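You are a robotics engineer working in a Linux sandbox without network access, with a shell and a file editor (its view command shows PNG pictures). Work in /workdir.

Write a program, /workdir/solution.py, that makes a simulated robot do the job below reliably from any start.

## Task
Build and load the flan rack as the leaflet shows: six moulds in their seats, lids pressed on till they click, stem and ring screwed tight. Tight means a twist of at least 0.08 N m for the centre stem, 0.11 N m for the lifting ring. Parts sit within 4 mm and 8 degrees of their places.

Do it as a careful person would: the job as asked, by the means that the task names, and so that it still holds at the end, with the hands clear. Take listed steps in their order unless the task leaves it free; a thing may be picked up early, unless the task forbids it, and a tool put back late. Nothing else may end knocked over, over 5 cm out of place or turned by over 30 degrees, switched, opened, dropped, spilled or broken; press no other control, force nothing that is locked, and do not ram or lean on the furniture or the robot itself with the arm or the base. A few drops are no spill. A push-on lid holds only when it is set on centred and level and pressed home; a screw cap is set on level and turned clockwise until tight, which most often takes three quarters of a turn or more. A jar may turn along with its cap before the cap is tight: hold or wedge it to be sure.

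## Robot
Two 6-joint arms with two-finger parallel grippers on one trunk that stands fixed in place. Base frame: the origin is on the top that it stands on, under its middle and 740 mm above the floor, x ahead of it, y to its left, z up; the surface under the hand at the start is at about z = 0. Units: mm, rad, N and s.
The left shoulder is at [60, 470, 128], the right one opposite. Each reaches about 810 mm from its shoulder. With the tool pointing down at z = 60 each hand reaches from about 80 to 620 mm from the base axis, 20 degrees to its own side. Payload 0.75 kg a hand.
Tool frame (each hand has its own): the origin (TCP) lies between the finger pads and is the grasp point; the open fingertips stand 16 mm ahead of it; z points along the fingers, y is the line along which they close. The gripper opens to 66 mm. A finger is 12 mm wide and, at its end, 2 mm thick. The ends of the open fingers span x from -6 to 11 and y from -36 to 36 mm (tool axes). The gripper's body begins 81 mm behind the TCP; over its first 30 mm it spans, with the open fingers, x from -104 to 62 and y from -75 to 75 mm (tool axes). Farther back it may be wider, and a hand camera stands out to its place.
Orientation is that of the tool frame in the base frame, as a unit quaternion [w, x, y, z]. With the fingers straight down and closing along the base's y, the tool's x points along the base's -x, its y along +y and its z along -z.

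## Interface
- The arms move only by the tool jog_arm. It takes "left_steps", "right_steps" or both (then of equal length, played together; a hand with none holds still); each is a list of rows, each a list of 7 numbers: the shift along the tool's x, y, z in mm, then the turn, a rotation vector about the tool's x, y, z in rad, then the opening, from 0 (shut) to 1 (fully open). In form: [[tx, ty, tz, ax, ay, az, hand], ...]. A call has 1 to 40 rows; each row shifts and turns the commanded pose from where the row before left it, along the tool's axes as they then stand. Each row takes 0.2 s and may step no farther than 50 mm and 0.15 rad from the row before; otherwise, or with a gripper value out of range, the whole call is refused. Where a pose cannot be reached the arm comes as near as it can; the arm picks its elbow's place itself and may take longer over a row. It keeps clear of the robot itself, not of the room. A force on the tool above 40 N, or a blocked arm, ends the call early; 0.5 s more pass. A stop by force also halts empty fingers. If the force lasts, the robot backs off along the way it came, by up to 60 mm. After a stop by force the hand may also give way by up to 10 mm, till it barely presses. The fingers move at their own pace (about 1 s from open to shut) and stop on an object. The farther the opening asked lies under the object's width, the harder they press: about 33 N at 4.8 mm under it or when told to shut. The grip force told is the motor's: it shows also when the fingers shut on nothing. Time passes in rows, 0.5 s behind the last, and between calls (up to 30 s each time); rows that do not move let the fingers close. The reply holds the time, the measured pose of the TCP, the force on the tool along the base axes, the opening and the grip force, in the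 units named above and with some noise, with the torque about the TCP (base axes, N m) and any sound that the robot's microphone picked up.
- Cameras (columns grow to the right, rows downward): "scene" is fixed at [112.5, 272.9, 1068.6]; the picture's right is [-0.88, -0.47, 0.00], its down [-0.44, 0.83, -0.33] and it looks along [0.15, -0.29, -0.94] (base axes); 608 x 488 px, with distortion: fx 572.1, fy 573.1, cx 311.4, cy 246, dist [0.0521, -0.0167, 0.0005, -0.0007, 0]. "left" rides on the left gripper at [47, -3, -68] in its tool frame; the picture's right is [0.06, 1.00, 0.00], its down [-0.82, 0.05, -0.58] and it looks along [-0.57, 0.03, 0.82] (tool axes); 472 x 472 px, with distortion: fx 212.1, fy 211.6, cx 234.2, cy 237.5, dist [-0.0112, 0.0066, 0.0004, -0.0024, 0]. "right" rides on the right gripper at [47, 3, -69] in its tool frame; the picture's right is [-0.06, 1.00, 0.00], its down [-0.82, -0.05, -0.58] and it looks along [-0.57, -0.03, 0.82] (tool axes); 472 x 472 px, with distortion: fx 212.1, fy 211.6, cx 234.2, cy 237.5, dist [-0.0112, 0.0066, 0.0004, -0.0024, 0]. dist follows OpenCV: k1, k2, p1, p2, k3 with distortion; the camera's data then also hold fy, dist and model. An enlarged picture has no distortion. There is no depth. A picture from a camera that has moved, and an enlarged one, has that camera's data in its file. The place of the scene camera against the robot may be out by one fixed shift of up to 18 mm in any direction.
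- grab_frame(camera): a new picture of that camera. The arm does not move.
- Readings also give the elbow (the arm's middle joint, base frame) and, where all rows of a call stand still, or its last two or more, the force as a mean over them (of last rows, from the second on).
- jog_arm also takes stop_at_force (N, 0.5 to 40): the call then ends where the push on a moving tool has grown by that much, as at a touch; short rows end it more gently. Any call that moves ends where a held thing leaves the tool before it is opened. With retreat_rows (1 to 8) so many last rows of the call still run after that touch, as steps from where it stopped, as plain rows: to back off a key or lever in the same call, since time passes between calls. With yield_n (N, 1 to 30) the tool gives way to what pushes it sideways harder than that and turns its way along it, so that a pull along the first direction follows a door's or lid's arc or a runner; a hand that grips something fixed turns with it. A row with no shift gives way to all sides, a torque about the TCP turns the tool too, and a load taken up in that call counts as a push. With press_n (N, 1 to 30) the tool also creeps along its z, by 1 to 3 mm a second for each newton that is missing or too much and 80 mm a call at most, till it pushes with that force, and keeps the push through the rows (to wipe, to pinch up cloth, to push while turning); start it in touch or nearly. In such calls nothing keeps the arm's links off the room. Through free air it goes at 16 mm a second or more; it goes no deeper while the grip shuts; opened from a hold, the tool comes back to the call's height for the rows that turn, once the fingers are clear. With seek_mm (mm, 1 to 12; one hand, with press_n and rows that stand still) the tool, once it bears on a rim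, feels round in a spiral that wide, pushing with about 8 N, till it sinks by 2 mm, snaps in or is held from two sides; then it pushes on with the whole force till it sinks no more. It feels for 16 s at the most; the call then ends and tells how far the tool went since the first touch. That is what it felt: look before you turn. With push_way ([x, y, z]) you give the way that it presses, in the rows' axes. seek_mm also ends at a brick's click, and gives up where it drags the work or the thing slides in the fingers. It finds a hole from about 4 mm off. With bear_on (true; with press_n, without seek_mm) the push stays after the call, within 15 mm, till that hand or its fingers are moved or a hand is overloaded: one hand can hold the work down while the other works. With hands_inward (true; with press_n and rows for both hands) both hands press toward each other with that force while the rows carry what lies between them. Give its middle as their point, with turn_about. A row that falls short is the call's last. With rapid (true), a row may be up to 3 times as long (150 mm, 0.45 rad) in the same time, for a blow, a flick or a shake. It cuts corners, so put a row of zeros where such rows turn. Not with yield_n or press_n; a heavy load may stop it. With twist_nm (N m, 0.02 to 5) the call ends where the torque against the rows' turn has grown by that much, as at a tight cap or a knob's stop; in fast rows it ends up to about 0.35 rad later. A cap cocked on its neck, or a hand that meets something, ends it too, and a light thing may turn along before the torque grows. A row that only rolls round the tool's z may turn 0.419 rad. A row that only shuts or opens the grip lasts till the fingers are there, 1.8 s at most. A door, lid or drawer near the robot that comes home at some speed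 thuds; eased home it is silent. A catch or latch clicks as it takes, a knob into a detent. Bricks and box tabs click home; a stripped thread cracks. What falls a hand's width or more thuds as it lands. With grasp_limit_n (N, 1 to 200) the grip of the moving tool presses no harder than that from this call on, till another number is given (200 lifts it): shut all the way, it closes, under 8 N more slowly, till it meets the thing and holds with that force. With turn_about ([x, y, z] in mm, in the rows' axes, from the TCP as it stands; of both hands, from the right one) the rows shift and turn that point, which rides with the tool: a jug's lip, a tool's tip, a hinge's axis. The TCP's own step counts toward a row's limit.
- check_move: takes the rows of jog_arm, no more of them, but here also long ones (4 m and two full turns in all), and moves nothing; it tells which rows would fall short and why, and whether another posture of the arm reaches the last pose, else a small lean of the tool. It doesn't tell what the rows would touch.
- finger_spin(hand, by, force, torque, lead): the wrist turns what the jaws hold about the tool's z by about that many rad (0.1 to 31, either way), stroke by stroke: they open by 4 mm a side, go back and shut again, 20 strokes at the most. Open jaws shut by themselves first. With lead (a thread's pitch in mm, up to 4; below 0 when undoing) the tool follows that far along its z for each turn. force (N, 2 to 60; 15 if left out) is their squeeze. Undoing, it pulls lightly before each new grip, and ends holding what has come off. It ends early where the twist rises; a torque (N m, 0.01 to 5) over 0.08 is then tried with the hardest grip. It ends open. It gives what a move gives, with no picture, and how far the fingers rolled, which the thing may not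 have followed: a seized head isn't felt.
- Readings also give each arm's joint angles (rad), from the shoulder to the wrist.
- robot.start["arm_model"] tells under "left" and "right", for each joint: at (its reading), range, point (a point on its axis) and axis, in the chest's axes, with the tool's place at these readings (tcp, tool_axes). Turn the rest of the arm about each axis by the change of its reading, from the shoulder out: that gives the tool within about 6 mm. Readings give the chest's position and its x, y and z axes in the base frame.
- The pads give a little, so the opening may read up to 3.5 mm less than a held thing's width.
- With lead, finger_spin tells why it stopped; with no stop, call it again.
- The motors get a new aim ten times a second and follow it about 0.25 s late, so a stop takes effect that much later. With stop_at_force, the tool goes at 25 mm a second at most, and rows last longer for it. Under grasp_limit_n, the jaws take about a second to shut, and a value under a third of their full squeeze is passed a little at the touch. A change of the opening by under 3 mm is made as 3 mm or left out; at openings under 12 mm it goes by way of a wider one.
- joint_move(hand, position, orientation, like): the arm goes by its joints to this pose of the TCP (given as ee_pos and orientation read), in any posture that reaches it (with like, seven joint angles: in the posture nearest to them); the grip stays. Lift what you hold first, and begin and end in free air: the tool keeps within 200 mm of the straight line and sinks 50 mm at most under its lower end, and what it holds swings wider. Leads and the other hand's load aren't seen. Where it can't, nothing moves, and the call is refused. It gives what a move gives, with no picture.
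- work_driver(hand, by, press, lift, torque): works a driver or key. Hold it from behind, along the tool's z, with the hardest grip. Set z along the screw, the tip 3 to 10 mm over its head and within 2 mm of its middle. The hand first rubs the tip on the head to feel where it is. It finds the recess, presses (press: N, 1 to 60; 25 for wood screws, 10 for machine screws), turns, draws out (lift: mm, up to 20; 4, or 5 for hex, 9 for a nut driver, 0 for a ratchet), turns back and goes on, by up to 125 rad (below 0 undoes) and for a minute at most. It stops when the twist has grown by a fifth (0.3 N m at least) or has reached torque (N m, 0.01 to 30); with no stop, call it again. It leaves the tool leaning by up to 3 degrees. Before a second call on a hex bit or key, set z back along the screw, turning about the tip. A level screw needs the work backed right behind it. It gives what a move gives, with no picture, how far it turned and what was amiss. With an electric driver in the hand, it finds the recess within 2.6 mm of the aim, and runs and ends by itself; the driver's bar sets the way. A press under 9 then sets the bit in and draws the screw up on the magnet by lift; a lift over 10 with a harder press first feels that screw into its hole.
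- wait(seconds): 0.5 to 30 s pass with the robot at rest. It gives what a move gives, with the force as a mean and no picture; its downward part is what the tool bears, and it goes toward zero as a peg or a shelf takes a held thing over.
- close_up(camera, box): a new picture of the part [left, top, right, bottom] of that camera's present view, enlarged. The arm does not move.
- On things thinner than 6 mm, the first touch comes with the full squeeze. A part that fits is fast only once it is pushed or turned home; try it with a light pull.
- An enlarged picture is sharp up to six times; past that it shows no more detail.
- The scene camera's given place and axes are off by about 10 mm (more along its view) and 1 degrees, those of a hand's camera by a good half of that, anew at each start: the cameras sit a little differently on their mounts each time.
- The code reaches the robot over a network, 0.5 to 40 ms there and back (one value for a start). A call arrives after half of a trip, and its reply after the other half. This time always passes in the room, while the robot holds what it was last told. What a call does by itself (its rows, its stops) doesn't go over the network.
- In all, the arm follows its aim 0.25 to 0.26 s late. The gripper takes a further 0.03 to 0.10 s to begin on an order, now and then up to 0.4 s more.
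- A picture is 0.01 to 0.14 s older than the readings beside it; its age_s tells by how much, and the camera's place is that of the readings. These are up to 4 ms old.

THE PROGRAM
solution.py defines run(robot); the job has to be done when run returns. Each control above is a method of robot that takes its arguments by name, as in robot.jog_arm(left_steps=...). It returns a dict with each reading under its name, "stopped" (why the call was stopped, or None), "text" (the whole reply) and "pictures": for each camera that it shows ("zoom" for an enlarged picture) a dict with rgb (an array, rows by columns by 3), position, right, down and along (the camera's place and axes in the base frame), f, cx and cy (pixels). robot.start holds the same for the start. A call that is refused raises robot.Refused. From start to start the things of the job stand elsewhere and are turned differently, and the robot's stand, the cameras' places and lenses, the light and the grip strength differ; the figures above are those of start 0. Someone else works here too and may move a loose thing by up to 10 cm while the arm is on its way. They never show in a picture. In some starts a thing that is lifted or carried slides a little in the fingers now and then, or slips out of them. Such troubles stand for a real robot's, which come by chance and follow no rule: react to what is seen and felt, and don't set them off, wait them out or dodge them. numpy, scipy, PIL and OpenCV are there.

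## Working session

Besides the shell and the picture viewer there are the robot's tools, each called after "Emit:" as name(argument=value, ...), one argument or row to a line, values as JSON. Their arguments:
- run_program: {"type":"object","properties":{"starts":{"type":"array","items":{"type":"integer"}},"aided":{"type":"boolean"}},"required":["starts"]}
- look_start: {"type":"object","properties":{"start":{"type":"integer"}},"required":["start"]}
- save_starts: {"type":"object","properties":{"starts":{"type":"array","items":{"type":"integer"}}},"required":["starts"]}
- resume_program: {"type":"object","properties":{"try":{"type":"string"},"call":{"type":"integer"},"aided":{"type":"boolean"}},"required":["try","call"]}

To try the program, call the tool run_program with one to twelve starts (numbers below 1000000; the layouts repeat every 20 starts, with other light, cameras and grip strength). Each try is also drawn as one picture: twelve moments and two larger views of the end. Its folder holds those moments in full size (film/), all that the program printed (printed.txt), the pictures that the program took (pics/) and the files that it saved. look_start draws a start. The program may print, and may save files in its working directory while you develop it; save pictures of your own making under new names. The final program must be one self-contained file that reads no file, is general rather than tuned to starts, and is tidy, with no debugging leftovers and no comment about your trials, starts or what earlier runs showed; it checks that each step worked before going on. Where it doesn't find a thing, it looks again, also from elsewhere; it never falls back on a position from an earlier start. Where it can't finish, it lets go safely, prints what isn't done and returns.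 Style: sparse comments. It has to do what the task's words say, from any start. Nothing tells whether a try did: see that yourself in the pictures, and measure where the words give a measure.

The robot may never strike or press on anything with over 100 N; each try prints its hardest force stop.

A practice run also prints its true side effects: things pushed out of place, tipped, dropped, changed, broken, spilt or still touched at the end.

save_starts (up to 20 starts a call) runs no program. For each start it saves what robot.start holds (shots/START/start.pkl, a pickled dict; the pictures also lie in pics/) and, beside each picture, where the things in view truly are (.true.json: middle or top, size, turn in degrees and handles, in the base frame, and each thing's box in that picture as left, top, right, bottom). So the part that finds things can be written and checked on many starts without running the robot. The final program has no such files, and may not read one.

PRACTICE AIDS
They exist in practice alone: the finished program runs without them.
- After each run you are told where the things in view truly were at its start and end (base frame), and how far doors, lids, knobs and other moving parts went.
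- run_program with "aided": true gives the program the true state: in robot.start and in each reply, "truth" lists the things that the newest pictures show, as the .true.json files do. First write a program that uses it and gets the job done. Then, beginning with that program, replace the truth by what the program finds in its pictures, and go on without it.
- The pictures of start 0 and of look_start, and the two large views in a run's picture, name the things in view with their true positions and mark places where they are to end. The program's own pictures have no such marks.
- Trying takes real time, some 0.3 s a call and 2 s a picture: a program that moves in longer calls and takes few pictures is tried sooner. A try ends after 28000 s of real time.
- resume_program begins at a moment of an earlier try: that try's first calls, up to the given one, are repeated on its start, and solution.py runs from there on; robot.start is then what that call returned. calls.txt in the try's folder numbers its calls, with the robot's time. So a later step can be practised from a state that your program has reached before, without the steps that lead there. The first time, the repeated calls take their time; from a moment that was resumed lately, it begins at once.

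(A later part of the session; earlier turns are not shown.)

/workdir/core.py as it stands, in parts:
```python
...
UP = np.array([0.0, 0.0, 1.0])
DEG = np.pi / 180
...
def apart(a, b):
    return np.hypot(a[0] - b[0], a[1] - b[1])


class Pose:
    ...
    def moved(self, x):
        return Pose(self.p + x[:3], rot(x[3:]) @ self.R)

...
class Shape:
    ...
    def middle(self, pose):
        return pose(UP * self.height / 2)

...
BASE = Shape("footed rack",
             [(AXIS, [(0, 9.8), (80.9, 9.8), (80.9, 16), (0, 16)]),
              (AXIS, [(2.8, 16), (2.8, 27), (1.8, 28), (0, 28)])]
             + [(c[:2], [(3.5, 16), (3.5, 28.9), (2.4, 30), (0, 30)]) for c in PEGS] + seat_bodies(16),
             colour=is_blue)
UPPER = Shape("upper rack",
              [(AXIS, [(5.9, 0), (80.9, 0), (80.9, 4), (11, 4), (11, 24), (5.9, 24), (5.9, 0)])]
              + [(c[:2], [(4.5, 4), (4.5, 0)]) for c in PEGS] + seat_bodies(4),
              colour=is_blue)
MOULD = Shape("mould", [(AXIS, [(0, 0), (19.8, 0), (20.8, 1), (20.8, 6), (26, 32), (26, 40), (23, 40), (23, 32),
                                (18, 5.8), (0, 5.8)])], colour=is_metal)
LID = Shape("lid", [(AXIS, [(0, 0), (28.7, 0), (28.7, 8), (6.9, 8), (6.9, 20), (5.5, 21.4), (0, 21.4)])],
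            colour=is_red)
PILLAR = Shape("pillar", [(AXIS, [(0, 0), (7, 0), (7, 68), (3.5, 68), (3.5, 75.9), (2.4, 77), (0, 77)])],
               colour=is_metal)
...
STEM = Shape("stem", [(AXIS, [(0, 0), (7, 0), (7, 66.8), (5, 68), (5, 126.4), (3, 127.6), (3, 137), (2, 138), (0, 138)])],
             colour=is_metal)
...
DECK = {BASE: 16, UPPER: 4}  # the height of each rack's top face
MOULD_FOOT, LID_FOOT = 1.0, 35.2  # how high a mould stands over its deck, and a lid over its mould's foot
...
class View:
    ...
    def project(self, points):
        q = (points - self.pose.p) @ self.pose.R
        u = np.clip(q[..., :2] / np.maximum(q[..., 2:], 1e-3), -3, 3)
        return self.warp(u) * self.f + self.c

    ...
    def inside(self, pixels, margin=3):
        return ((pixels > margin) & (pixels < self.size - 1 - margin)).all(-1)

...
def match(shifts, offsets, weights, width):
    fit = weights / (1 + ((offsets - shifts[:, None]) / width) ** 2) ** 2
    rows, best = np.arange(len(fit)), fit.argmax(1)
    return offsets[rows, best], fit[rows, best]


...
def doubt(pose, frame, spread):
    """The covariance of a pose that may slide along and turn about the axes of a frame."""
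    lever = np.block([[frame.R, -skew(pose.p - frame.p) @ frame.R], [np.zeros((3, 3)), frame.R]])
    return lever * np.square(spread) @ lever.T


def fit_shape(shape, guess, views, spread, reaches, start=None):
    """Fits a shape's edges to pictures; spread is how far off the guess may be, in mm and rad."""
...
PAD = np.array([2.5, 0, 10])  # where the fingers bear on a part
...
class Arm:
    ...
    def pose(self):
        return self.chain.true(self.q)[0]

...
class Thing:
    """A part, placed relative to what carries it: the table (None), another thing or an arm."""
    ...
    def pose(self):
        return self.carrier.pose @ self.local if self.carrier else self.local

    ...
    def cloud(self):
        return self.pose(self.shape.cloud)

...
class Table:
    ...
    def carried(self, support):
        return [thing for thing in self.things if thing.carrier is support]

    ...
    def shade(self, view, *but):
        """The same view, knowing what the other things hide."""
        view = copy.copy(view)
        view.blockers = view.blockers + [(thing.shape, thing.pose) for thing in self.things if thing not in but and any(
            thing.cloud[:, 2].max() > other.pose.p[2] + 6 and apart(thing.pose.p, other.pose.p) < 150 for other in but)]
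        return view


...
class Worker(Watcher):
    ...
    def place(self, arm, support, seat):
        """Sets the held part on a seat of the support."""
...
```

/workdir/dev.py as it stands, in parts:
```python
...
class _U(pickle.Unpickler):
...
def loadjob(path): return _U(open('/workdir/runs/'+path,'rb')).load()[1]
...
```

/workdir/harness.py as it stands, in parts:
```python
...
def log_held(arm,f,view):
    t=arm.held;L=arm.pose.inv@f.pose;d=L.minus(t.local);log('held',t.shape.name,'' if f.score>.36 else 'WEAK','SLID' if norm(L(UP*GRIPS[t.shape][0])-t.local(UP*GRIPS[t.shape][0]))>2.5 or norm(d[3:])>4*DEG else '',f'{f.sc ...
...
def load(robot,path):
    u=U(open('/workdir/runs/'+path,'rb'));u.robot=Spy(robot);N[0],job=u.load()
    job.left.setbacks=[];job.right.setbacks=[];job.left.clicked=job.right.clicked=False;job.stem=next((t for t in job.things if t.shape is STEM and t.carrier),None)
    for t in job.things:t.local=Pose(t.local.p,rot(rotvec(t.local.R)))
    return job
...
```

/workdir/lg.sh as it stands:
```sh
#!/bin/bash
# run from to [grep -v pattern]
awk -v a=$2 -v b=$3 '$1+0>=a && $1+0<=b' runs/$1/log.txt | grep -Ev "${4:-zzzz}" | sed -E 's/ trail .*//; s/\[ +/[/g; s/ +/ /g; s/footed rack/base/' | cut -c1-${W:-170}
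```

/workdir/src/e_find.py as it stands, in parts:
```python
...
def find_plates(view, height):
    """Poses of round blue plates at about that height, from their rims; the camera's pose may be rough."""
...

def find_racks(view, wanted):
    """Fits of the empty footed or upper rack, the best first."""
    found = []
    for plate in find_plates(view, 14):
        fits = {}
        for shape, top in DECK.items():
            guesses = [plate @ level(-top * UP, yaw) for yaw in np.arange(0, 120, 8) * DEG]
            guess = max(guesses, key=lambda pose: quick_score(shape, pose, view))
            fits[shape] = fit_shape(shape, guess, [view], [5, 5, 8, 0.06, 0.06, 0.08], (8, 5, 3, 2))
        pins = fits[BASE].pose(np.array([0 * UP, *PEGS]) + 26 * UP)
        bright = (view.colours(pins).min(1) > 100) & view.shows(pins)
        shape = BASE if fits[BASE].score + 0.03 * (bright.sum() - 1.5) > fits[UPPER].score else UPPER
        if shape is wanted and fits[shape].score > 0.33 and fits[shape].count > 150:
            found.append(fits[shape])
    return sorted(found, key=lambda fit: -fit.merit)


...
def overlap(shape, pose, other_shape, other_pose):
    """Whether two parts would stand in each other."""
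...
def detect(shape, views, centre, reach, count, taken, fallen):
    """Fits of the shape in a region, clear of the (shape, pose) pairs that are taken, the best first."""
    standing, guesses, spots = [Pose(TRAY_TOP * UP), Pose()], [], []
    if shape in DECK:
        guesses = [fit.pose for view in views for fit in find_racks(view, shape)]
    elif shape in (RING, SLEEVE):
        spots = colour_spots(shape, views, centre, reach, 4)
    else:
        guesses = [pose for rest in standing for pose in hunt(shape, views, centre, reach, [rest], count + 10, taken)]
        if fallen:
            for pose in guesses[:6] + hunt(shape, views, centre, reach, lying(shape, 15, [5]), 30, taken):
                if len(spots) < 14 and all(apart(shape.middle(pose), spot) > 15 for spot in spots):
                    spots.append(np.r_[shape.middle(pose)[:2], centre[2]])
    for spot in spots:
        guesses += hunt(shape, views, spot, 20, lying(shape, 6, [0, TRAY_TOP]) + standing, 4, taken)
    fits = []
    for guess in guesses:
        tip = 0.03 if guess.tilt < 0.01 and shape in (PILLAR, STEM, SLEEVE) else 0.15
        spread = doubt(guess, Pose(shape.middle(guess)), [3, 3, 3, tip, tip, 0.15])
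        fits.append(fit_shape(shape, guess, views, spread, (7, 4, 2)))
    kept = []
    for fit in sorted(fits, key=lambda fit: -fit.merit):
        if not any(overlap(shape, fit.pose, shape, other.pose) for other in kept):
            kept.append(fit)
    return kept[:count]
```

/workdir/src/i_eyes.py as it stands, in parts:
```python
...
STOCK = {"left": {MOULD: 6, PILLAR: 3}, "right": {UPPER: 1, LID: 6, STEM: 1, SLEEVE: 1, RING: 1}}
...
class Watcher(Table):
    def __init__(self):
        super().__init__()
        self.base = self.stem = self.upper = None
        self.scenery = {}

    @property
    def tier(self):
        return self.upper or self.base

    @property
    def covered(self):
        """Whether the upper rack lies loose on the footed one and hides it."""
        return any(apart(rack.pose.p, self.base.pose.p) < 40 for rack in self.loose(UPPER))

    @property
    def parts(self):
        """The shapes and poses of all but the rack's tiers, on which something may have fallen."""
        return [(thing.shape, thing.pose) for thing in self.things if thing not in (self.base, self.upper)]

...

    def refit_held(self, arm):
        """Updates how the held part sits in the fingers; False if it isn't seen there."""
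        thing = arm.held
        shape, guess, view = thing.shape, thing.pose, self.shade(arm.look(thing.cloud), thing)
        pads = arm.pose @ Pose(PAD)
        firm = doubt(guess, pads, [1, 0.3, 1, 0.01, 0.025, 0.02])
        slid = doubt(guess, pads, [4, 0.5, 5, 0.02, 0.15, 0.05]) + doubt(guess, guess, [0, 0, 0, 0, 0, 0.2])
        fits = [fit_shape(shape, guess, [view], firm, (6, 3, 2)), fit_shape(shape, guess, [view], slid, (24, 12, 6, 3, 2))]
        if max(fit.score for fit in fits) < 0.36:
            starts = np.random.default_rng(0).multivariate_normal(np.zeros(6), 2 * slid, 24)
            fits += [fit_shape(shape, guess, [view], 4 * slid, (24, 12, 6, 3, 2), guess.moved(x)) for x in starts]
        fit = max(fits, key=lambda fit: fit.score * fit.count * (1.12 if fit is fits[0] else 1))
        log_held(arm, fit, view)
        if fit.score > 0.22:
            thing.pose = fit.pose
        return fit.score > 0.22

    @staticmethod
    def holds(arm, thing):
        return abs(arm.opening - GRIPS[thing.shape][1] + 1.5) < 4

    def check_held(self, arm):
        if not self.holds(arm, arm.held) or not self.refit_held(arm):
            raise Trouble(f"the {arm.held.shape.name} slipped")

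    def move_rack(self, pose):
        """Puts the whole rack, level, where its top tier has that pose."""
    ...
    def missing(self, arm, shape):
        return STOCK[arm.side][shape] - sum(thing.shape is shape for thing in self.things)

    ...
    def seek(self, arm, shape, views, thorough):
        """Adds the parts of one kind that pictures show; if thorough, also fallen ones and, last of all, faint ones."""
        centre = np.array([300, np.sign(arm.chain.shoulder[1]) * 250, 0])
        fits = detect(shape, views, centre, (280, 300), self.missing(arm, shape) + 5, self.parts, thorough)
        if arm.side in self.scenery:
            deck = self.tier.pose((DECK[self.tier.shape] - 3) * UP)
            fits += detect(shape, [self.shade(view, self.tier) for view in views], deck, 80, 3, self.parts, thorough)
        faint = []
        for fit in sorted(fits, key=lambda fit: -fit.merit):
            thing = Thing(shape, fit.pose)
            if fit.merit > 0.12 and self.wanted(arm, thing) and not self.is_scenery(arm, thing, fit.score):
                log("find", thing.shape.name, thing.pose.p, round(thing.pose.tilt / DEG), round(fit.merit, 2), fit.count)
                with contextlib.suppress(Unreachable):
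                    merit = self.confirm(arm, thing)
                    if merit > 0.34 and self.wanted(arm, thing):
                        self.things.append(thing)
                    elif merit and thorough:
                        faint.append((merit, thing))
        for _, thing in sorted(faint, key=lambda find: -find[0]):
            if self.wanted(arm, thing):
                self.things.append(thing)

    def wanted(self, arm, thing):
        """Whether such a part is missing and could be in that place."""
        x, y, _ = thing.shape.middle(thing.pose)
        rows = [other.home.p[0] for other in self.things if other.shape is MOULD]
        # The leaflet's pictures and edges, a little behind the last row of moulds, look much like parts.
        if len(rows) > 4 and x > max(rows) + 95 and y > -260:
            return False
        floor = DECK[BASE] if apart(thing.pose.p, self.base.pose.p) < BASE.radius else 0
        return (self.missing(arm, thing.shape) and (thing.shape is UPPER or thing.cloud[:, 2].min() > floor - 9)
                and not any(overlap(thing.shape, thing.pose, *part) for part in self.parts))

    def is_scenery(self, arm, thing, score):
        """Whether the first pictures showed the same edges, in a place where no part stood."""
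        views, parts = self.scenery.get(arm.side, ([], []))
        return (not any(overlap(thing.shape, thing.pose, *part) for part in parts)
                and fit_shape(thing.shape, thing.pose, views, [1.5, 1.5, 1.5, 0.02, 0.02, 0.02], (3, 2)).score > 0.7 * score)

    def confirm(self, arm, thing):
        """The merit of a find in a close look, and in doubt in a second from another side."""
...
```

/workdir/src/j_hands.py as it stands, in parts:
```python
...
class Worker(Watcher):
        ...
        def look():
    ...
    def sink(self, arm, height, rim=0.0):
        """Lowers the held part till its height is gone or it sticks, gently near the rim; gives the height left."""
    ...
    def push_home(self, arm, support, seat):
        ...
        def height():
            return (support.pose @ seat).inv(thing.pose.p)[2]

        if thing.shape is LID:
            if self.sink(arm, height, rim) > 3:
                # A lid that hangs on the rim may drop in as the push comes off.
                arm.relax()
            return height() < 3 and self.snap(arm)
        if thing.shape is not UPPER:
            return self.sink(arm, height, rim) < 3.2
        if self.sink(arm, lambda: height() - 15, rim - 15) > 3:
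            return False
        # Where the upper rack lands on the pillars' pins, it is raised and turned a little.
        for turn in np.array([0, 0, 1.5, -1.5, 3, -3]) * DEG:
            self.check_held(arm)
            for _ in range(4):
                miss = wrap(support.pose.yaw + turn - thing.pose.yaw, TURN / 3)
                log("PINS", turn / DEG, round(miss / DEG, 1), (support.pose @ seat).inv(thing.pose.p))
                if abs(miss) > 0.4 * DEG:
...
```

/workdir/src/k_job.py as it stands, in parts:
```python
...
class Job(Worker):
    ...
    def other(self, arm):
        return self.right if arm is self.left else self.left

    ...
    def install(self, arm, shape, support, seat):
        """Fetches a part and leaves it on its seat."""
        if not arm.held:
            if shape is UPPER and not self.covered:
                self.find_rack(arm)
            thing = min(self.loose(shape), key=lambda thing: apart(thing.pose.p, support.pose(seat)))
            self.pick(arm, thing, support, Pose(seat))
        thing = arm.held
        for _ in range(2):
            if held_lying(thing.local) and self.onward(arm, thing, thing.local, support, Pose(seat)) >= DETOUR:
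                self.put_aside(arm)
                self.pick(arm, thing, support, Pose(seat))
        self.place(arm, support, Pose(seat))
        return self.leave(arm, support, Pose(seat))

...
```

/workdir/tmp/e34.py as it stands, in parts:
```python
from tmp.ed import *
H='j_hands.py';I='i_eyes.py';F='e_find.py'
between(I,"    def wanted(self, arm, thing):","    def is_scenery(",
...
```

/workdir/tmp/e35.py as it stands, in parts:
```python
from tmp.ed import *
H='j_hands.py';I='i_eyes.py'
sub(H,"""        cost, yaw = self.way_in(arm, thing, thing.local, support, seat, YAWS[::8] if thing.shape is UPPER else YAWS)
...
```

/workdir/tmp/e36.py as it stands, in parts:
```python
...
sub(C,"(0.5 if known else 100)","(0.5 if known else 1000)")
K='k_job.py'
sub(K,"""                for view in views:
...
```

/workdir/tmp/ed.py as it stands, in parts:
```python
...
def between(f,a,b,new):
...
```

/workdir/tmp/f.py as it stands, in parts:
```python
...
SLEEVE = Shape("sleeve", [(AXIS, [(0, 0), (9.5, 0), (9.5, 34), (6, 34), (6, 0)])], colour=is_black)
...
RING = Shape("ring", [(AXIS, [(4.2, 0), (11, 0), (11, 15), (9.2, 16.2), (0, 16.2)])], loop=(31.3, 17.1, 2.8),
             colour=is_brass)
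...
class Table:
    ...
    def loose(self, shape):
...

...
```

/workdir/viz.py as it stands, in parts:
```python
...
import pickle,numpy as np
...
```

```bash
cd /workdir; W=150 ./lg.sh 033_start255 455 540 'travel|lift' | cut -c1-150; echo; W=150 ./lg.sh 033_start255 670 690 | cut -c1-170
```

```text
 456 refit upper rack 0.55/728 [428.5 -42.4 10.2] t0.4 y107 moved [0.5 -1.3 -0.0] [-0.3 -0.0 -0.2]
 457 lower right [430.1 -40.6 56.7] miss [0.7 3.0 10.8] [1.1 -0.0 -0.3]
 458 refit upper rack 0.55/709 [428.7 -42.4 10.2] t0.4 y107 moved [0.2 -0.0 0.0] [0.0 0.0 -0.0]
 459 lower right [430.2 -40.7 32.7] miss [-0.2 -0.3 1.4] [0.3 0.1 -0.1]
 462 held upper rack 0.53/576 pad [2.1 -0.6 11.0] axis [0.2 -0.1] moved [-0.1 -0.6 -0.2] [-0.1 -0.4 -0.2] open 21.1
 462 yaw 119.99999999999999 7.922402116421169
 464 held upper rack 0.52/576 pad [2.1 -0.7 11.0] axis [0.2 -0.1] moved [0.0 -0.1 0.0] [-0.1 0.0 -0.0] open 21.1
 465 lower right [214.6 -0.8 195.1] miss [0.1 -0.6 -17.8] [-2.0 -0.1 0.0]
 466 held upper rack 0.51/576 pad [2.2 -0.7 11.0] axis [0.2 -0.2] moved [-0.0 -0.0 -0.0] [-0.0 -0.0 -0.0] open 21.1
 467 lower right [214.6 -0.8 171.1] miss [0.6 0.5 0.9] [0.0 -0.3 -0.1]
 468 lower right [214.6 -0.8 171.1] miss [0.2 -0.4 -0.4] [-0.0 -0.3 -0.1]
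 468 offset 1 [-0.1 -0.5 63.6] [0.0 0.0 0.0]
 469 sink 48.6 43.8 6.6 0
 470 sink 43.8 38.7 7 0
 471 sink 38.7 33.8 7 0
 472 sink 33.8 28.0 7 0
 473 sink 28.0 22.6 7 0
 474 sink 22.6 19.2 7 0
 475 sink 19.2 18.3 2.5 3
 476 sink 18.3 17.5 2.5 6
 477 sink 17.5 15.8 2.5 9
 478 sink 15.8 15.7 2.5 3
 479 sink 15.7 14.6 2.5 6
 480 sink 14.6 14.6 2.5 3
 481 sink 14.6 14.2 2.5 6
 482 sink 14.2 13.0 2.5 9
 483 sink 13.0 12.9 2.5 3
 484 sink 12.9 12.5 2.5 6
 485 sink 12.5 10.7 2.5 9
 486 sink 10.7 9.7 7 0
 487 sink 9.7 9.2 2.5 3
 488 sink 9.2 9.2 2.5 6
 489 sink 9.2 7.2 2.5 9
 490 sink 7.2 6.7 7 0
 491 sink 6.7 6.7 2.5 3
 492 sink 6.7 6.1 2.5 6
 493 sink 6.1 6.0 2.5 9
 494 sink 6.0 4.6 2.5 12
 495 sink 4.6 4.1 2.5 3
 496 sink 4.1 3.9 2.5 6
 496 STUCK upper rack [-0.9 -1.3 18.9]
 496 TROUBLE Trouble("the upper rack doesn't go into its place")
 500 lower right [429.5 -40.4 51.7] miss [0.1 2.7 5.0] [0.8 0.3 -0.0]
 501 lower right [429.5 -40.4 36.7] miss [1.1 0.2 6.8] [0.6 -0.1 0.1]
 502 sink 12.8 9.0 9.0 0
 503 sink 9.0 5.2 2.5 3
 504 sink 5.2 3.4 7 0
 505 sink 3.4 3.4 2.5 3
 506 sink 3.4 3.5 2.5 6
 511 refit base 0.36/219 [216.0 -2.4 -0.5] t0.0 y59 moved [-0.3 -0.1 -1.0] [-0.0 -0.0 -0.0]
 513 refit base 0.37/215 [216.0 -2.3 -0.4] t0.0 y59 moved [0.0 0.1 -0.9] [-0.0 0.0 0.0]
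 515 refit upper rack 0.57/677 [430.1 -42.5 10.3] t0.5 y109 moved [-1.2 0.3 -0.3] [-0.4 0.5 1.9]
 516 lower right [432.1 -41.2 56.8] miss [2.4 1.0 9.6] [0.6 -0.8 -0.2]
 517 refit upper rack 0.55/660 [430.5 -42.9 10.1] t0.5 y109 moved [0.3 -0.4 -0.2] [-0.0 -0.0 -0.0]
 518 lower right [432.4 -41.6 32.6] miss [0.0 -0.1 0.5] [-0.1 -0.2 0.0]
 521 held upper rack 0.55/533 pad [1.8 -0.6 9.1] axis [0.3 -0.2] moved [-0.1 -0.6 -0.6] [-0.2 -0.3 0.0] open 21.3
 521 yaw 0.0 10.368230706000837
 523 held upper rack 0.55/533 pad [1.8 -0.6 9.1] axis [0.3 -0.2] moved [-0.0 -0.0 0.0] [-0.0 -0.0 -0.0] open 21.3
 524 lower right [217.9 -2.2 193.2] miss [0.5 -1.1 -17.8] [-2.1 0.3 0.1]
 525 held upper rack 0.54/533 pad [1.8 -0.6 9.1] axis [0.2 -0.2] moved [0.0 -0.0 0.0] [-0.0 0.1 0.0] open 21.3
 526 lower right [217.9 -2.2 169.2] miss [0.4 -0.0 0.8] [0.1 -0.2 0.1]
 526 offset 0 [0.2 -0.4 64.8] [0.0 0.0 0.0]
 527 sink 49.8 42.6 7.8 0
 528 sink 42.6 39.5 7 0
 529 sink 39.5 36.5 2.5 3
 530 sink 36.5 33.5 7 0
 531 sink 33.5 32.4 2.5 3
 532 sink 32.4 32.4 2.5 3
 533 sink 32.4 30.7 2.5 6
 534 sink 30.7 30.5 2.5 3
 535 sink 30.5 27.5 2.5 6
 536 sink 27.5 26.1 7 0
 537 sink 26.1 25.3 2.5 3
 538 sink 25.3 23.5 2.5 6
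 539 sink 23.5 21.8 7 0
 540 sink 21.8 20.7 2.5 3

 671 refit upper rack 0.49/580 [215.7 -3.4 83.0] t0.0 y59 moved [-0.0 0.2 -1.5] [-0.0 -0.0 0.0]
 671 refit ring 0.33/110 [215.6 -2.3 142.4] t0.2 y-86 moved [-0.1 0.1 -0.9] [0.1 0.2 0.0]
 671 screwed [0.9 0.6 59.4]
 672 lower right [215.6 -1.9 156.4] miss [0.4 0.7 3.2] [0.3 -0.1 -0.1]
 673 lower right [215.6 -1.9 156.4] miss [-0.8 -0.3 1.0] [-0.1 0.0 0.0]
 676 > jog_arm {'twist_nm': 0.06} [214.8, -6.5, 149.0] [-1.3, -2.3, 5.5] [0.14, -0.17, 0.12] 20.2 
 680 lift right [0.0 0.0 22.4] miss [0.5 0.2 -0.5]
 682 refit upper rack 0.46/558 [215.3 -3.2 83.4] t0.1 y59 moved [-0.4 0.2 -1.1] [-0.1 -0.1 -0.2]
 682 refit ring WEAK 0.18/109 [214.9 -1.9 142.1] t0.4 y69 moved [-0.3 0.2 -0.6] [0.0 0.1 14.8]
 682 screwed [0.9 1.0 58.7]
 682 TROUBLE Unreachable("the right arm can't get there")
 685 lift right [0.0 0.0 59.8] miss [0.6 2.0 -5.7]
 686 travel right [218.7 -10.6 228.9] t172.0 y72 miss [-2.3 4.9 -5.1] room 27 t=1092
 687 refit upper rack 0.52/696 [214.9 -3.0 83.6] t0.1 y59 moved [-0.5 0.1 -0.9] [0.0 -0.1 -0.1]
 688 travel right [214.7 -1.3 214.3] t179.6 y-119 miss [0.4 -1.0 1.9] room 24 t=1094
 690 refit upper rack 0.43/555 [215.5 -3.6 83.3] t0.0 y59 moved [0.6 -0.5 -1.2] [-0.0 -0.0 -0.0]
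 690 refit ring WEAK 0.26/108 [215.6 -2.4 141.5] t0.0 y73 moved [0.5 -0.1 -0.5] [-0.1 -0.3 3.9]
 690 screwed [1.1 0.5 58.2]
```

```bash
cd /workdir; python3 - <<'E'
import glob,re,collections
import numpy as np
S=collections.defaultdict(list)
for f in sorted(glob.glob('runs/0[23]*/log.txt')):
    if f<'runs/027': continue
    for l in open(f):
        m=re.match(r'\s*(\d+) held (\w+).*? (\d\.\d\d)/(\d+) pad.*axis \[(.*?)\] moved \[(.*?)\] \[(.*?)\]',l)
        if m:
            r=np.array(m[7].split(),float);S[m[2]].append(float(m[3]))
            if np.hypot(r[0],r[1])>10: print(f[5:-8],l.strip()[:150])
for k,v in S.items(): print(k,len(v),np.percentile(v,[1,5,25,50,75,95]).round(2))
E
```

```text
030_start121 151 held stem  SLID 0.42/149 pad [-5.3 -0.2 14.0] axis [25.6 -0.0] moved [-33.1  -0.8  -0.8] [  1.0 -26.5  -2.0] open 12.6
030_start121 160 held stem WEAK SLID 0.30/146 pad [ 0.2  0.1 26.8] axis [-0.2 -0.1] moved [33.0  0.0 19.3] [-0.9 26.6  3.2] open 12.6
032_start239 159 held stem  SLID 0.36/151 pad [-3.5  1.4  6.7] axis [23.9  4.2] moved [-30.5  -3.4  -6.9] [  3.6 -24.8   3.9] open 12.7
032_start239 165 held stem WEAK SLID 0.33/142 pad [ 1.6  0.3 22.6] axis [0.1 0.1] moved [30.0  3.2 21.6] [-6.0 24.2  7.7] open 12.7
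033_start241 152 held stem  SLID 0.46/149 pad [-3.2 -0.7 14.3] axis [23.4  0.5] moved [-29.4  -0.4  -0.2] [  0.2 -23.9   0.5] open 12.7
033_start241 158 held stem WEAK SLID 0.24/161 pad [ 4.0 -0.3 36.0] axis [5.3 0.9] moved [26.1 -0.0 26.7] [  3.0  18.8 -10.2] open 12.7
033_start241 179 held stem WEAK SLID 0.17/145 pad [-15.2  -1.3  43.4] axis [15.4 -1.9] moved [-33.8   1.6  -2.3] [ -1.9 -16.1  -1.6] open 12.7
033_start241 185 held stem WEAK SLID 0.26/130 pad [-21.4  -4.5  51.4] axis [23.9 -3.0] moved [-49.0  -0.6   2.4] [ -0.2 -25.4 -14.1] open 12.7
033_start241 191 held stem WEAK SLID 0.26/162 pad [ 4.2 -0.9 54.5] axis [ 9.1 -0.6] moved [41.2  1.1  7.9] [  9.8  14.5 -24.3] open 12.7
033_start252 170 held stem  SLID 0.41/128 pad [ 2.8 -0.1  3.0] axis [19.3 -3.4] moved [-19.9   3.0  -9.9] [ -1.5 -19.7 -10.8] open 12.6
033_start252 333 held mould WEAK SLID 0.19/389 pad [ 5.1  0.1 15.0] axis [-32.4  -5.5] moved [14.3  3.3  0.0] [-2.7 22.2  7.2] open 49.7
footed 47 [0.5  0.51 0.53 0.56 0.58 0.64]
stem 159 [0.19 0.3  0.41 0.48 0.56 0.65]
mould 714 [0.4  0.46 0.55 0.58 0.62 0.66]
lid 790 [0.41 0.44 0.49 0.53 0.56 0.6 ]
pillar 335 [0.22 0.41 0.54 0.6  0.65 0.72]
upper 177 [0.46 0.51 0.6  0.62 0.64 0.67]
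sleeve 130 [0.43 0.48 0.55 0.57 0.6  0.74]
ring 126 [0.34 0.36 0.42 0.46 0.53 0.62]
```

```bash
cd /workdir; cp -r src tmp/src033; python3 - <<'E'
from tmp.ed import *
between('i_eyes.py','    def refit_held(self, arm):','    @staticmethod\n    def holds','''    def refit_held(self, arm):
        """Updates how the held part sits in the fingers; False if it isn't seen there."""
        thing = arm.held
        shape, guess, view = copy.copy(thing.shape), thing.pose, self.shade(arm.look(thing.cloud), thing)
        fair, sure = 0.36, 0.45
        if thing.shape in (PILLAR, STEM):
            # A bright rod mirrors the dark fingers, so its colour tells nothing.
            shape.colour, fair, sure = None, 0.45, 0.68
        pads = arm.pose @ Pose(PAD)
        firm = doubt(guess, pads, [1, 0.3, 1, 0.01, 0.025, 0.02])
        slid = doubt(guess, pads, [4, 0.5, 5, 0.02, 0.15, 0.05]) + doubt(guess, guess, [0, 0, 0, 0, 0, 0.2])

        def slides(spread, starts):
            fits = (fit_shape(shape, guess, [view], spread, (24, 12, 6, 3, 2), guess.moved(x)) for x in starts)
            return [fit for fit in fits if fit.pose.axis @ guess.axis > np.cos(12 * DEG) or fit.score > sure]

        fits = [fit_shape(shape, guess, [view], firm, (6, 3, 2))] + slides(slid, np.zeros((1, 6)))
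        if max(fit.score for fit in fits) < fair:
            fits += slides(4 * slid, np.random.default_rng(0).multivariate_normal(np.zeros(6), 2 * slid, 24))
        fit = max(fits, key=lambda fit: fit.score * fit.count * (1.12 if fit is fits[0] else 1))
        log_held(arm, fit, view)
        if fit.score > 0.22:
            thing.pose = fit.pose
        return fit.score > 0.22

''')
sub('j_hands.py','if self.sink(arm, lambda: height() - 15, rim - 15) > 3:','if self.sink(arm, lambda: height() - 13, rim - 13) > 6:')
E
./build.sh; W=170 ./lg.sh 033_start249 60 175 'travel|lift|lower|sink' | cut -c1-170 | head -70
```

```text
 79 calib [287.7 39.5 0.0] 10 10 [0.0 -0.1 0.3 -0.7 -0.2 -3.2 -0.1 -0.1 -0.3 -0.0 0.0 -2.2 -2.2 1.7 -0.5 -0.1 0.4 0.7]
 79 calib [311.1 45.5 0.0] 10 10 [1.0 -0.1 0.3 -0.7 -0.2 -3.3 -0.0 -0.1 -0.3 32.2 2.2 -2.1 -2.2 1.7 -0.4 -0.1 0.4 0.7]
 94 find upper rack [310.2 45.2 12.0] 0 0.54 665
 96 refit upper rack 0.63/683 [310.8 45.8 12.8] t0.1 y21 moved [0.6 0.6 0.9] [-0.0 -0.5 -0.0]
 96 find lid [405.2 -391.3 7.4] 2 0.56 337
 98 refit lid 0.59/265 [404.3 -391.6 8.8] t0.3 y0 moved [-0.9 -0.2 1.4] [0.5 1.8 -0.0]
 98 find lid [309.9 -392.8 7.8] 0 0.49 287
 100 refit lid 0.63/260 [309.6 -393.0 9.1] t0.2 y0 moved [-0.2 -0.2 1.3] [0.2 -0.1 -0.0]
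 100 find lid [542.8 -419.2 3.3] 10 0.48 153
 102 refit lid 0.50/245 [540.8 -419.4 4.7] t10.5 y-0 moved [-2.0 -0.2 1.5] [0.1 0.1 -0.0]
 104 refit lid 0.51/243 [538.4 -418.0 5.2] t10.2 y-0 moved [-2.4 1.3 0.4] [-0.1 -0.4 -0.0]
 104 find lid [187.2 -234.5 -1.6] 2 0.47 331
 106 refit lid 0.60/261 [186.4 -235.3 1.7] t0.2 y0 moved [-0.8 -0.8 3.3] [1.5 -0.9 -0.0]
 106 find lid [498.1 -300.4 7.3] 0 0.45 197
 108 refit lid 0.53/252 [497.2 -300.8 8.0] t0.4 y-0 moved [-0.9 -0.4 0.7] [0.0 0.0 -0.0]
 108 find lid [403.5 -302.0 7.4] 1 0.45 347
 110 refit lid 0.58/266 [402.6 -302.2 9.7] t0.3 y0 moved [-0.9 -0.2 2.2] [0.0 0.8 -0.0]
 110 find stem [518.1 -221.8 -0.2] 1 0.38 114
 112 refit stem 0.58/168 [508.5 -217.8 5.5] t0.0 y-0 moved [-9.6 4.0 5.7] [0.6 1.2 -0.1]
 112 find sleeve [447.2 -180.9 1.2] 0 0.45 93
 114 refit sleeve 0.60/156 [448.2 -181.2 -0.2] t0.1 y-0 moved [1.0 -0.3 -1.4] [0.2 -0.1 0.0]
 114 find ring [398.5 -195.3 22.2] 106 0.45 259
 116 refit ring 0.62/193 [398.7 -194.9 21.7] t103.2 y-50 moved [0.2 0.4 -0.5] [-1.4 2.8 0.5]
 116 survey right 
 117 CHECKPOINT prepare t=182
 120 refit base WEAK 0.08/466 [308.7 38.3 1.0] t0.9 y25 moved [-2.4 -7.3 1.0] [-0.3 0.9 4.0]
 120 TROUBLE Trouble('the base is not where it was')
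 125 refit base WEAK 0.08/373 [300.7 50.2 -0.4] t0.7 y17 moved [-10.4 4.7 -0.4] [0.0 0.7 -3.9]
 125 TROUBLE Trouble('the base is not where it was')
 130 refit base WEAK 0.10/312 [305.1 48.0 -0.2] t0.1 y16 moved [-6.0 2.5 -0.2] [-0.0 -0.0 -4.4]
 130 TROUBLE Trouble('the base is not where it was')
 135 refit base WEAK 0.09/608 [302.3 44.7 2.9] t1.4 y22 moved [-8.8 -0.8 2.9] [-0.2 1.4 0.8]
 135 TROUBLE Trouble('the base is not where it was')
 140 refit base WEAK 0.08/523 [310.8 39.2 0.9] t0.1 y24 moved [-0.3 -6.4 0.9] [-0.0 0.1 3.3]
 140 TROUBLE Trouble('the base is not where it was')
 145 refit base WEAK 0.09/381 [302.2 42.0 -0.0] t0.3 y25 moved [-8.9 -3.5 -0.0] [0.3 0.1 4.4]
 145 TROUBLE Trouble('the base is not where it was')
 150 refit base WEAK 0.08/385 [311.9 37.9 -0.1] t0.5 y25 moved [0.8 -7.6 -0.1] [0.3 0.4 4.2]
 150 TROUBLE Trouble('the base is not where it was')
 150 Traceback (most recent call last):
```

```bash
cd /workdir; grep -n "TROUBLE" runs/033_start247/log.txt | cut -c1-140; ls runs/033_start247/ | tr '\n' ' '; cat tmp/rescan.py
```

```text
355: 358 TROUBLE Trouble('the right arm was stopped: stopped in row 4 (right hand): the held thing left the tool; the commanded pose is now 
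392: 409 TROUBLE Trouble('not to be found: lid')
429: 460 TROUBLE Trouble('not to be found: lid')
466: 511 TROUBLE Trouble('not to be found: lid')
503: 562 TROUBLE Trouble('not to be found: lid')
540: 613 TROUBLE Trouble('not to be found: lid')
577: 664 TROUBLE Trouble('not to be found: lid')
calls.txt ck_centre.pkl ck_moulds.pkl ck_prepare.pkl ck_stem.pkl d.pkl film film.png log.txt ov pics printed.txt scan_379.pkl scan_394.pkl scan_409.pkl scan_430.pkl scan_445.pkl scan_460.pkl scan_481.pkl scan_496.pkl scan_511.pkl scan_532.pkl scan_547.pkl scan_562.pkl scan_583.pkl scan_598.pkl scan_613.pkl scan_634.pkl scan_649.pkl scan_664.pkl solution.py sv_364.pkl sv_415.pkl sv_466.pkl sv_517.pkl sv_568.pkl sv_619.pkl vw from dev import *
import dev,sys,time,re
for d in sys.argv[1:]:
    for f in sorted(glob.glob(f'runs/{d}/sv_*.pkl'),key=lambda f:int(re.findall(r'sv_(\d+)',f)[0]))[:3]:
        n=int(re.findall(r'sv_(\d+)',f)[0]);j=loadjob(f[5:])
        sc=sorted(int(re.findall(r'scan_(\d+)',g)[0]) for g in glob.glob(f'runs/{d}/scan_*'));m=[k for k in sc if k>n][0]
        V=dev._U(open(f'runs/{d}/scan_{m}.pkl','rb')).load()[1]
        arm=j.left if V[0].pose.p[1]>0 else j.right
        for sh in STOCK[arm.side]:
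            if j.missing(arm,sh):
                t=time.time();F=detect(sh,V,np.array([300,np.sign(arm.chain.shoulder[1])*250,0]),(280,300),6,j.parts,True)
                print(d,n,sh.name,f'{time.time()-t:.0f}s',*[f'{f.pose.p.round()} t{f.pose.tilt/DEG:.0f} {f.merit:.2f};' for f in F[:3]])
```

```bash
cd /workdir; W=170 ./lg.sh 033_start247 340 410 'travel' | cut -c1-170 | head -60; python3 - <<'E'
from dev import *
import dev
V=dev._U(open('runs/033_start247/scan_379.pkl','rb')).load()[1]
j=loadjob('033_start247/sv_364.pkl')
print([(t.shape.name,t.pose.p.round()) for t in j.things if t.carrier])
ims=[v.rgb for v in V if v.inside(v.project(j.base.pose.p),-20)]
print(len(ims),[i.shape for i in ims])
cv2.imwrite('tmp/m1.png',np.hstack([cv2.resize(i,(400,400)) for i in ims[:3]])[...,::-1])
E
```

```text
 340 lift right [1.1 -3.3 29.8] miss [4.1 -1.0 -1.7]
 341 refit base 0.45/339 [215.1 -2.2 0.1] t0.0 y61 moved [0.0 -0.4 -0.4] [-0.0 -0.0 -0.0]
 341 refit lid 0.61/235 [192.4 -43.1 52.6] t0.2 y45 moved [0.5 -0.6 0.3] [-0.2 0.0 -0.0]
 341 seated lid [-0.0 -0.8 0.3] 0.16690741626058872
 343 refit lid 0.57/259 [528.2 -278.8 10.9] t0.3 y-0 moved [2.2 -0.9 1.2] [-0.2 -0.5 0.0]
 344 lower right [528.3 -278.5 61.2] miss [-1.3 3.9 -5.0] [0.8 0.5 0.2]
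 345 refit lid 0.53/251 [528.2 -278.8 10.3] t0.4 y-0 moved [-0.1 0.0 -0.6] [-0.2 0.1 -0.0]
 346 lower right [528.3 -278.5 36.6] miss [-0.3 -0.0 2.0] [0.0 0.1 -0.1]
 348 lift right [0.0 0.0 34.0] miss [0.5 -0.2 -2.7]
 349 held lid 0.52/183 pad [1.7 -0.1 10.2] axis [-12.3 0.1] moved [-0.3 -0.1 0.1] [0.0 -0.4 -0.1] open 12.7
 349 yaw 300.0 23.393712328489666
 351 held lid SLID 0.51/186 pad [2.5 -0.0 17.0] axis [-11.4 -0.1] moved [0.6 0.1 6.9] [-0.3 -0.9 -0.8] open 12.7
 352 refit base 0.53/290 [215.7 -1.6 0.6] t0.0 y61 moved [0.7 0.7 0.1] [0.0 0.0 0.0]
 352 refit mould 0.57/197 [190.9 38.5 17.6] t0.0 y-44 moved [0.2 -0.0 0.0] [-0.0 0.0 -0.0]
 353 lower right [190.3 39.2 109.9] miss [1.4 1.0 -1.5] [-0.2 -0.9 0.4]
 354 held lid 0.52/186 pad [2.5 0.0 17.0] axis [-11.4 0.2] moved [-0.0 -0.0 0.0] [0.3 -0.0 -0.1] open 12.7
 355 refit base 0.54/298 [215.7 -1.8 0.6] t0.0 y61 moved [-0.0 -0.2 0.1] [0.0 0.0 0.0]
 355 refit mould 0.54/171 [190.9 38.3 17.6] t0.0 y-44 moved [-0.0 0.0 0.0] [-0.0 0.0 0.0]
 356 lower right [190.1 38.9 94.5] miss [1.5 -0.8 -3.0] [-0.6 0.1 -0.0]
 357 lower right [190.1 38.9 94.5] miss [1.3 -0.8 -3.7] [-0.3 0.1 -0.0]
 358 > jog_arm {} [173.6, 41.9, 109.5] [-0.7, 4.2, 0.5] [-0.02, -0.02, -0.08] 0.0 stopped in row 4 (right hand): the held thing left the tool; the commanded pose is now t
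 358 TROUBLE Trouble('the right arm was stopped: stopped in row 4 (right hand): the held thing left the tool; the commanded pose is now the measured one')
 361 lift right [0.0 0.0 70.0] miss [0.4 -1.8 7.0]
 363 refit base 0.44/341 [214.9 -1.5 0.1] t0.0 y61 moved [-0.7 0.3 -0.4] [-0.0 -0.0 -0.0]
 379 stands upper rack [487.8 -60.3 8.2] 0.59 1367
 379 stands lid [329.5 -426.0 10.9] 0.6 269
 379 stands lid [540.2 -373.7 9.8] 0.61 216
 379 stands lid [415.7 -434.3 11.6] 0.59 199
 379 stands sleeve [445.0 -232.8 8.5] 0.75 95
 379 stands ring [337.0 -225.6 22.2] 0.6 197
 394 stands upper rack [487.8 -60.3 8.2] 0.59 2432
 394 stands lid [329.5 -426.0 10.9] 0.6 364
 394 stands lid [540.2 -373.7 9.8] 0.61 310
 394 stands lid [415.7 -434.3 11.6] 0.58 315
 394 stands sleeve [445.0 -232.8 8.5] 0.72 233
 394 stands ring [337.0 -225.6 22.2] 0.6 487
 409 stands upper rack [487.8 -60.3 8.2] 0.59 3102
 409 stands lid [329.5 -426.0 10.9] 0.58 705
 409 stands lid [540.2 -373.7 9.8] 0.61 539
 409 stands lid [415.7 -434.3 11.6] 0.58 532
 409 stands sleeve [445.0 -232.8 8.5] 0.73 324
 409 stands ring [337.0 -225.6 22.2] 0.58 763
 409 TROUBLE Trouble('not to be found: lid')
[('mould', array([262.,  -0.,  17.])), ('mould', array([192., -42.,  17.])), ('mould', array([190.,  39.,  17.])), ('lid', array([192., -42.,  52.])), ('lid', array([262.,  -0.,  52.])), ('stem', array([215.,  -2.,  16.]))]
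2 [(472, 472, 3), (472, 472, 3)]
```

View /workdir/tmp/m1.png

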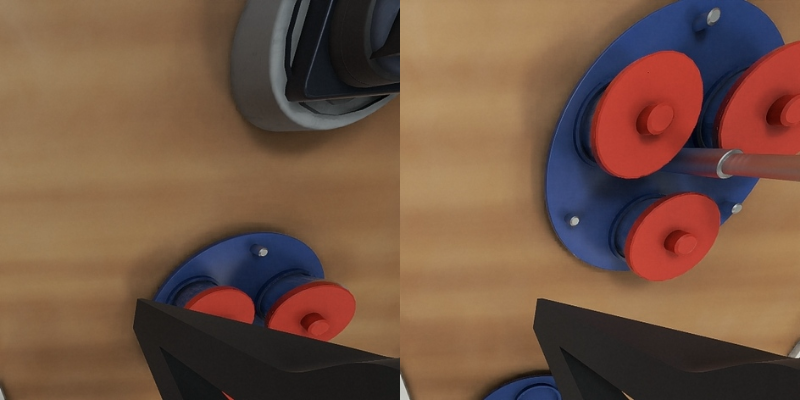

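```bash
cd /workdir; python3 - <<'E'
from tmp.ed import *
sub('i_eyes.py','''        self.scenery = {}

''','''        self.scenery = {}
        self.targets = {}  # for each kind of part, where it was last being taken

''')
sub('i_eyes.py','''        if arm.side in self.scenery:
            deck = self.tier.pose((DECK[self.tier.shape] - 3) * UP)
            fits += detect(shape, [self.shade(view, self.tier) for view in views], deck, 80, 3, self.parts, thorough)
''','''        if shape in self.targets:
            views = [self.shade(view, self.tier) for view in views]
            fits += detect(shape, views, self.deck - 3 * UP, 80, 3, self.parts, thorough)
            fits += detect(shape, views, self.targets[shape] - 2 * UP, 60, 4, [], False)
''')
sub('i_eyes.py','''    @property
    def covered(self):''','''    @property
    def deck(self):
        return self.tier.pose(DECK[self.tier.shape] * UP)

    @property
    def covered(self):''')
between('i_eyes.py','    def wanted(self, arm, thing):','    def is_scenery','''    def wanted(self, arm, thing):
        """Whether such a part is missing and could be in that place."""
        x, y, _ = thing.shape.middle(thing.pose)
        rows = [other.home.p[0] for other in self.things if other.shape is MOULD]
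        # The leaflet's pictures and edges, a little behind the last row of moulds, look much like parts.
        if not self.missing(arm, thing.shape) or (len(rows) > 4 and x > max(rows) + 95 and y > -260):
            return False
        out, bottom = apart(thing.pose.p, self.base.pose.p), thing.cloud[:, 2].min()
        if thing.shape is UPPER:
            # The footed rack looks much like the upper one.
            rests = out > 110 or thing.pose.p[2] > DECK[BASE] + 3
        else:
            rests = bottom > (DECK[BASE] if out < BASE.radius else 0) - 9
        perched = out < BASE.radius and bottom > self.deck[2] + 12
        return rests and not any(overlap(thing.shape, thing.pose, shape, pose) for shape, pose in self.parts
                                 if shape is thing.shape or not perched)

''')
sub('e_find.py','def find_racks(view, wanted):','def find_racks(view, wanted, floor=0):')
sub('e_find.py','for plate in find_plates(view, 14):','for plate in find_plates(view, floor + 14):')
sub('e_find.py','for fit in find_racks(view, shape)]','for fit in find_racks(view, shape, centre[2])]')
sub('k_job.py','''        """Fetches a part and leaves it on its seat."""
''','''        """Fetches a part and leaves it on its seat."""
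        self.targets[shape] = support.pose(seat)
''')
E
./build.sh; python3 - <<'E'
from dev import *
import dev,time
V=dev._U(open('runs/033_start247/scan_379.pkl','rb')).load()[1]
j=loadjob('033_start247/sv_364.pkl')
m=[t for t in j.things if t.shape is MOULD and t.carrier and not j.carried(t)][0]
tg=m.pose(LID_FOOT*UP);print(tg)
t=time.time();F=detect(LID,[j.shade(v,j.tier) for v in V],tg-2*UP,60,4,[],False);print(time.time()-t)
for f in F: print(f.pose.p,f.pose.tilt/DEG,f.merit,j.wanted(j.right,Thing(LID,f.pose)),j.is_scenery(j.right,Thing(LID,f.pose),f.score))
E
```

```text
[190.16  38.62  52.33]
0.5176889896392822
[191.92  33.24  52.37] 9.848380955951573 0.40239015576995474 True False
[249.66 -18.15  58.02] 7.03095256139122 0.07263669487958552 False False
[145.39  -8.62  56.86] 7.875919575696123 0.06624690801443414 True False
[141.76  60.07  58.05] 4.476598287747554 0.042800285566933986 True False
```

```bash
cd /workdir; python3 - <<'E'
from tmp.ed import *
sub('i_eyes.py','''        self.targets = {}  # for each kind of part, where it was last being taken
''','''        self.heights = {}  # for each kind of part, the height of the seat that it was last taken to
''')
sub('i_eyes.py','''        if shape in self.targets:
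            views = [self.shade(view, self.tier) for view in views]
            fits += detect(shape, views, self.deck - 3 * UP, 80, 3, self.parts, thorough)
            fits += detect(shape, views, self.targets[shape] - 2 * UP, 60, 4, [], False)
''','''        if shape in self.heights:
            views = [self.shade(view, self.tier) for view in views]
            fits += detect(shape, views, self.deck - 3 * UP, 80, 3, self.parts, thorough)
            fits += detect(shape, views, np.r_[self.deck[:2], self.heights[shape] - 2], 80, 5, [], False)
''')
sub('k_job.py','self.targets[shape] = support.pose(seat)','self.heights[shape] = support.pose(seat)[2]')
E
sed -i 's/job.left.setbacks=\[\];job.right/job.__dict__.setdefault("heights",{});job.left.setbacks=[];job.right/' harness.py
./build.sh; python3 - <<'E'
from dev import *
import dev,time
V=dev._U(open('runs/033_start247/scan_379.pkl','rb')).load()[1]
j=loadjob('033_start247/sv_364.pkl')
for sh,h in ((LID,52.3),(SLEEVE,108),(RING,146),(UPPER,84),(STEM,20),(MOULD,17),(PILLAR,16)):
    t=time.time();F=detect(sh,[j.shade(v,j.tier) for v in V],np.r_[j.deck[:2],h-2],80,5,[],False);print(sh.name,round(time.time()-t,1))
    for f in F[:4]: print('  ',f.pose.p,round(f.pose.tilt/DEG),round(f.merit,2))
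E
cat solution.py; python3 final.py tmp/f.py; python3 tmp/lint.py tmp/f.py; python3 - <<'E'
import pickle,sys
sys.path.insert(0,'/workdir')
from dev import *
j=loadjob('033_start249/ck_prepare.pkl')
u=j.loose(UPPER)[0];j.things.remove(u);print(u.pose.p,j.base.pose.p,j.wanted(j.right,u))
j=loadjob('033_start248/ck_prepare.pkl')
for t in list(j.things):
    if t is j.base: continue
    j.things.remove(t);print(t.shape.name,bool(j.wanted(j.left if t.shape in STOCK['left'] else j.right,t)),end='; ');j.things.append(t)
E
```

```text
lid 0.8
   [192.65 -43.69  54.6 ] 0 0.48
   [260.23  -5.07  54.9 ] 0 0.47
   [191.93  33.3   52.3 ] 10 0.41
   [155.75 -12.43  49.82] 2 0.06
sleeve 0.6
   [182.62 -37.66 115.72] 90 0.12
   [175.27 -81.72 115.14] 89 0.03
ring 0.0
upper rack 2.2
stem 1.2
   [215.24  -9.3   25.29] 1 0.21
   [215.86  -0.22  18.08] 0 0.13
   [259.21 -64.69  18.24] 1 0.08
   [160.67 -59.93  25.59] 1 0.08
mould 1.1
   [260.61  -7.47  15.51] 6 0.1
   [238.84 -58.06  15.23] 4 0.08
   [192.08 -46.42  15.16] 4 0.07
   [191.31  28.62  14.7 ] 3 0.05
pillar 1.0
   [214.63  -8.63  21.98] 1 0.16
   [273.04 -48.35  12.84] 1 0.09
   [160.46 -57.24  21.58] 2 0.07
   [248.09 -55.76  22.54] 1 0.06
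import sys; sys.path.insert(0,'/workdir')
from harness import *
@guarded
def run(robot):
    if 100<=START<200:
        for sh,n in [(STEM,1),(MOULD,6),(PILLAR,3),(SLEEVE,1),(RING,1),(LID,6),(BASE,1)]:
            if RNG.uniform()<{MOULD:1,PILLAR:.8,BASE:.2}.get(sh,.5): PLAN[sh]=int(RNG.integers(1,n+1))
        log('PLAN',{k.name:v for k,v in PLAN.items()})
    play(Job(Spy(robot)),None,None)
unused def run
unused arg edges eye
unused arg edges pitch
long lines [] lines 1929
[310.77  45.76  12.81] [311.09  45.53   0.  ] False
mould True; mould True; mould True; mould True; mould True; mould True; pillar True; pillar True; pillar True; upper rack True; lid True; lid True; lid True; lid True; lid True; lid True; stem True; sleeve True; ring True; 
```

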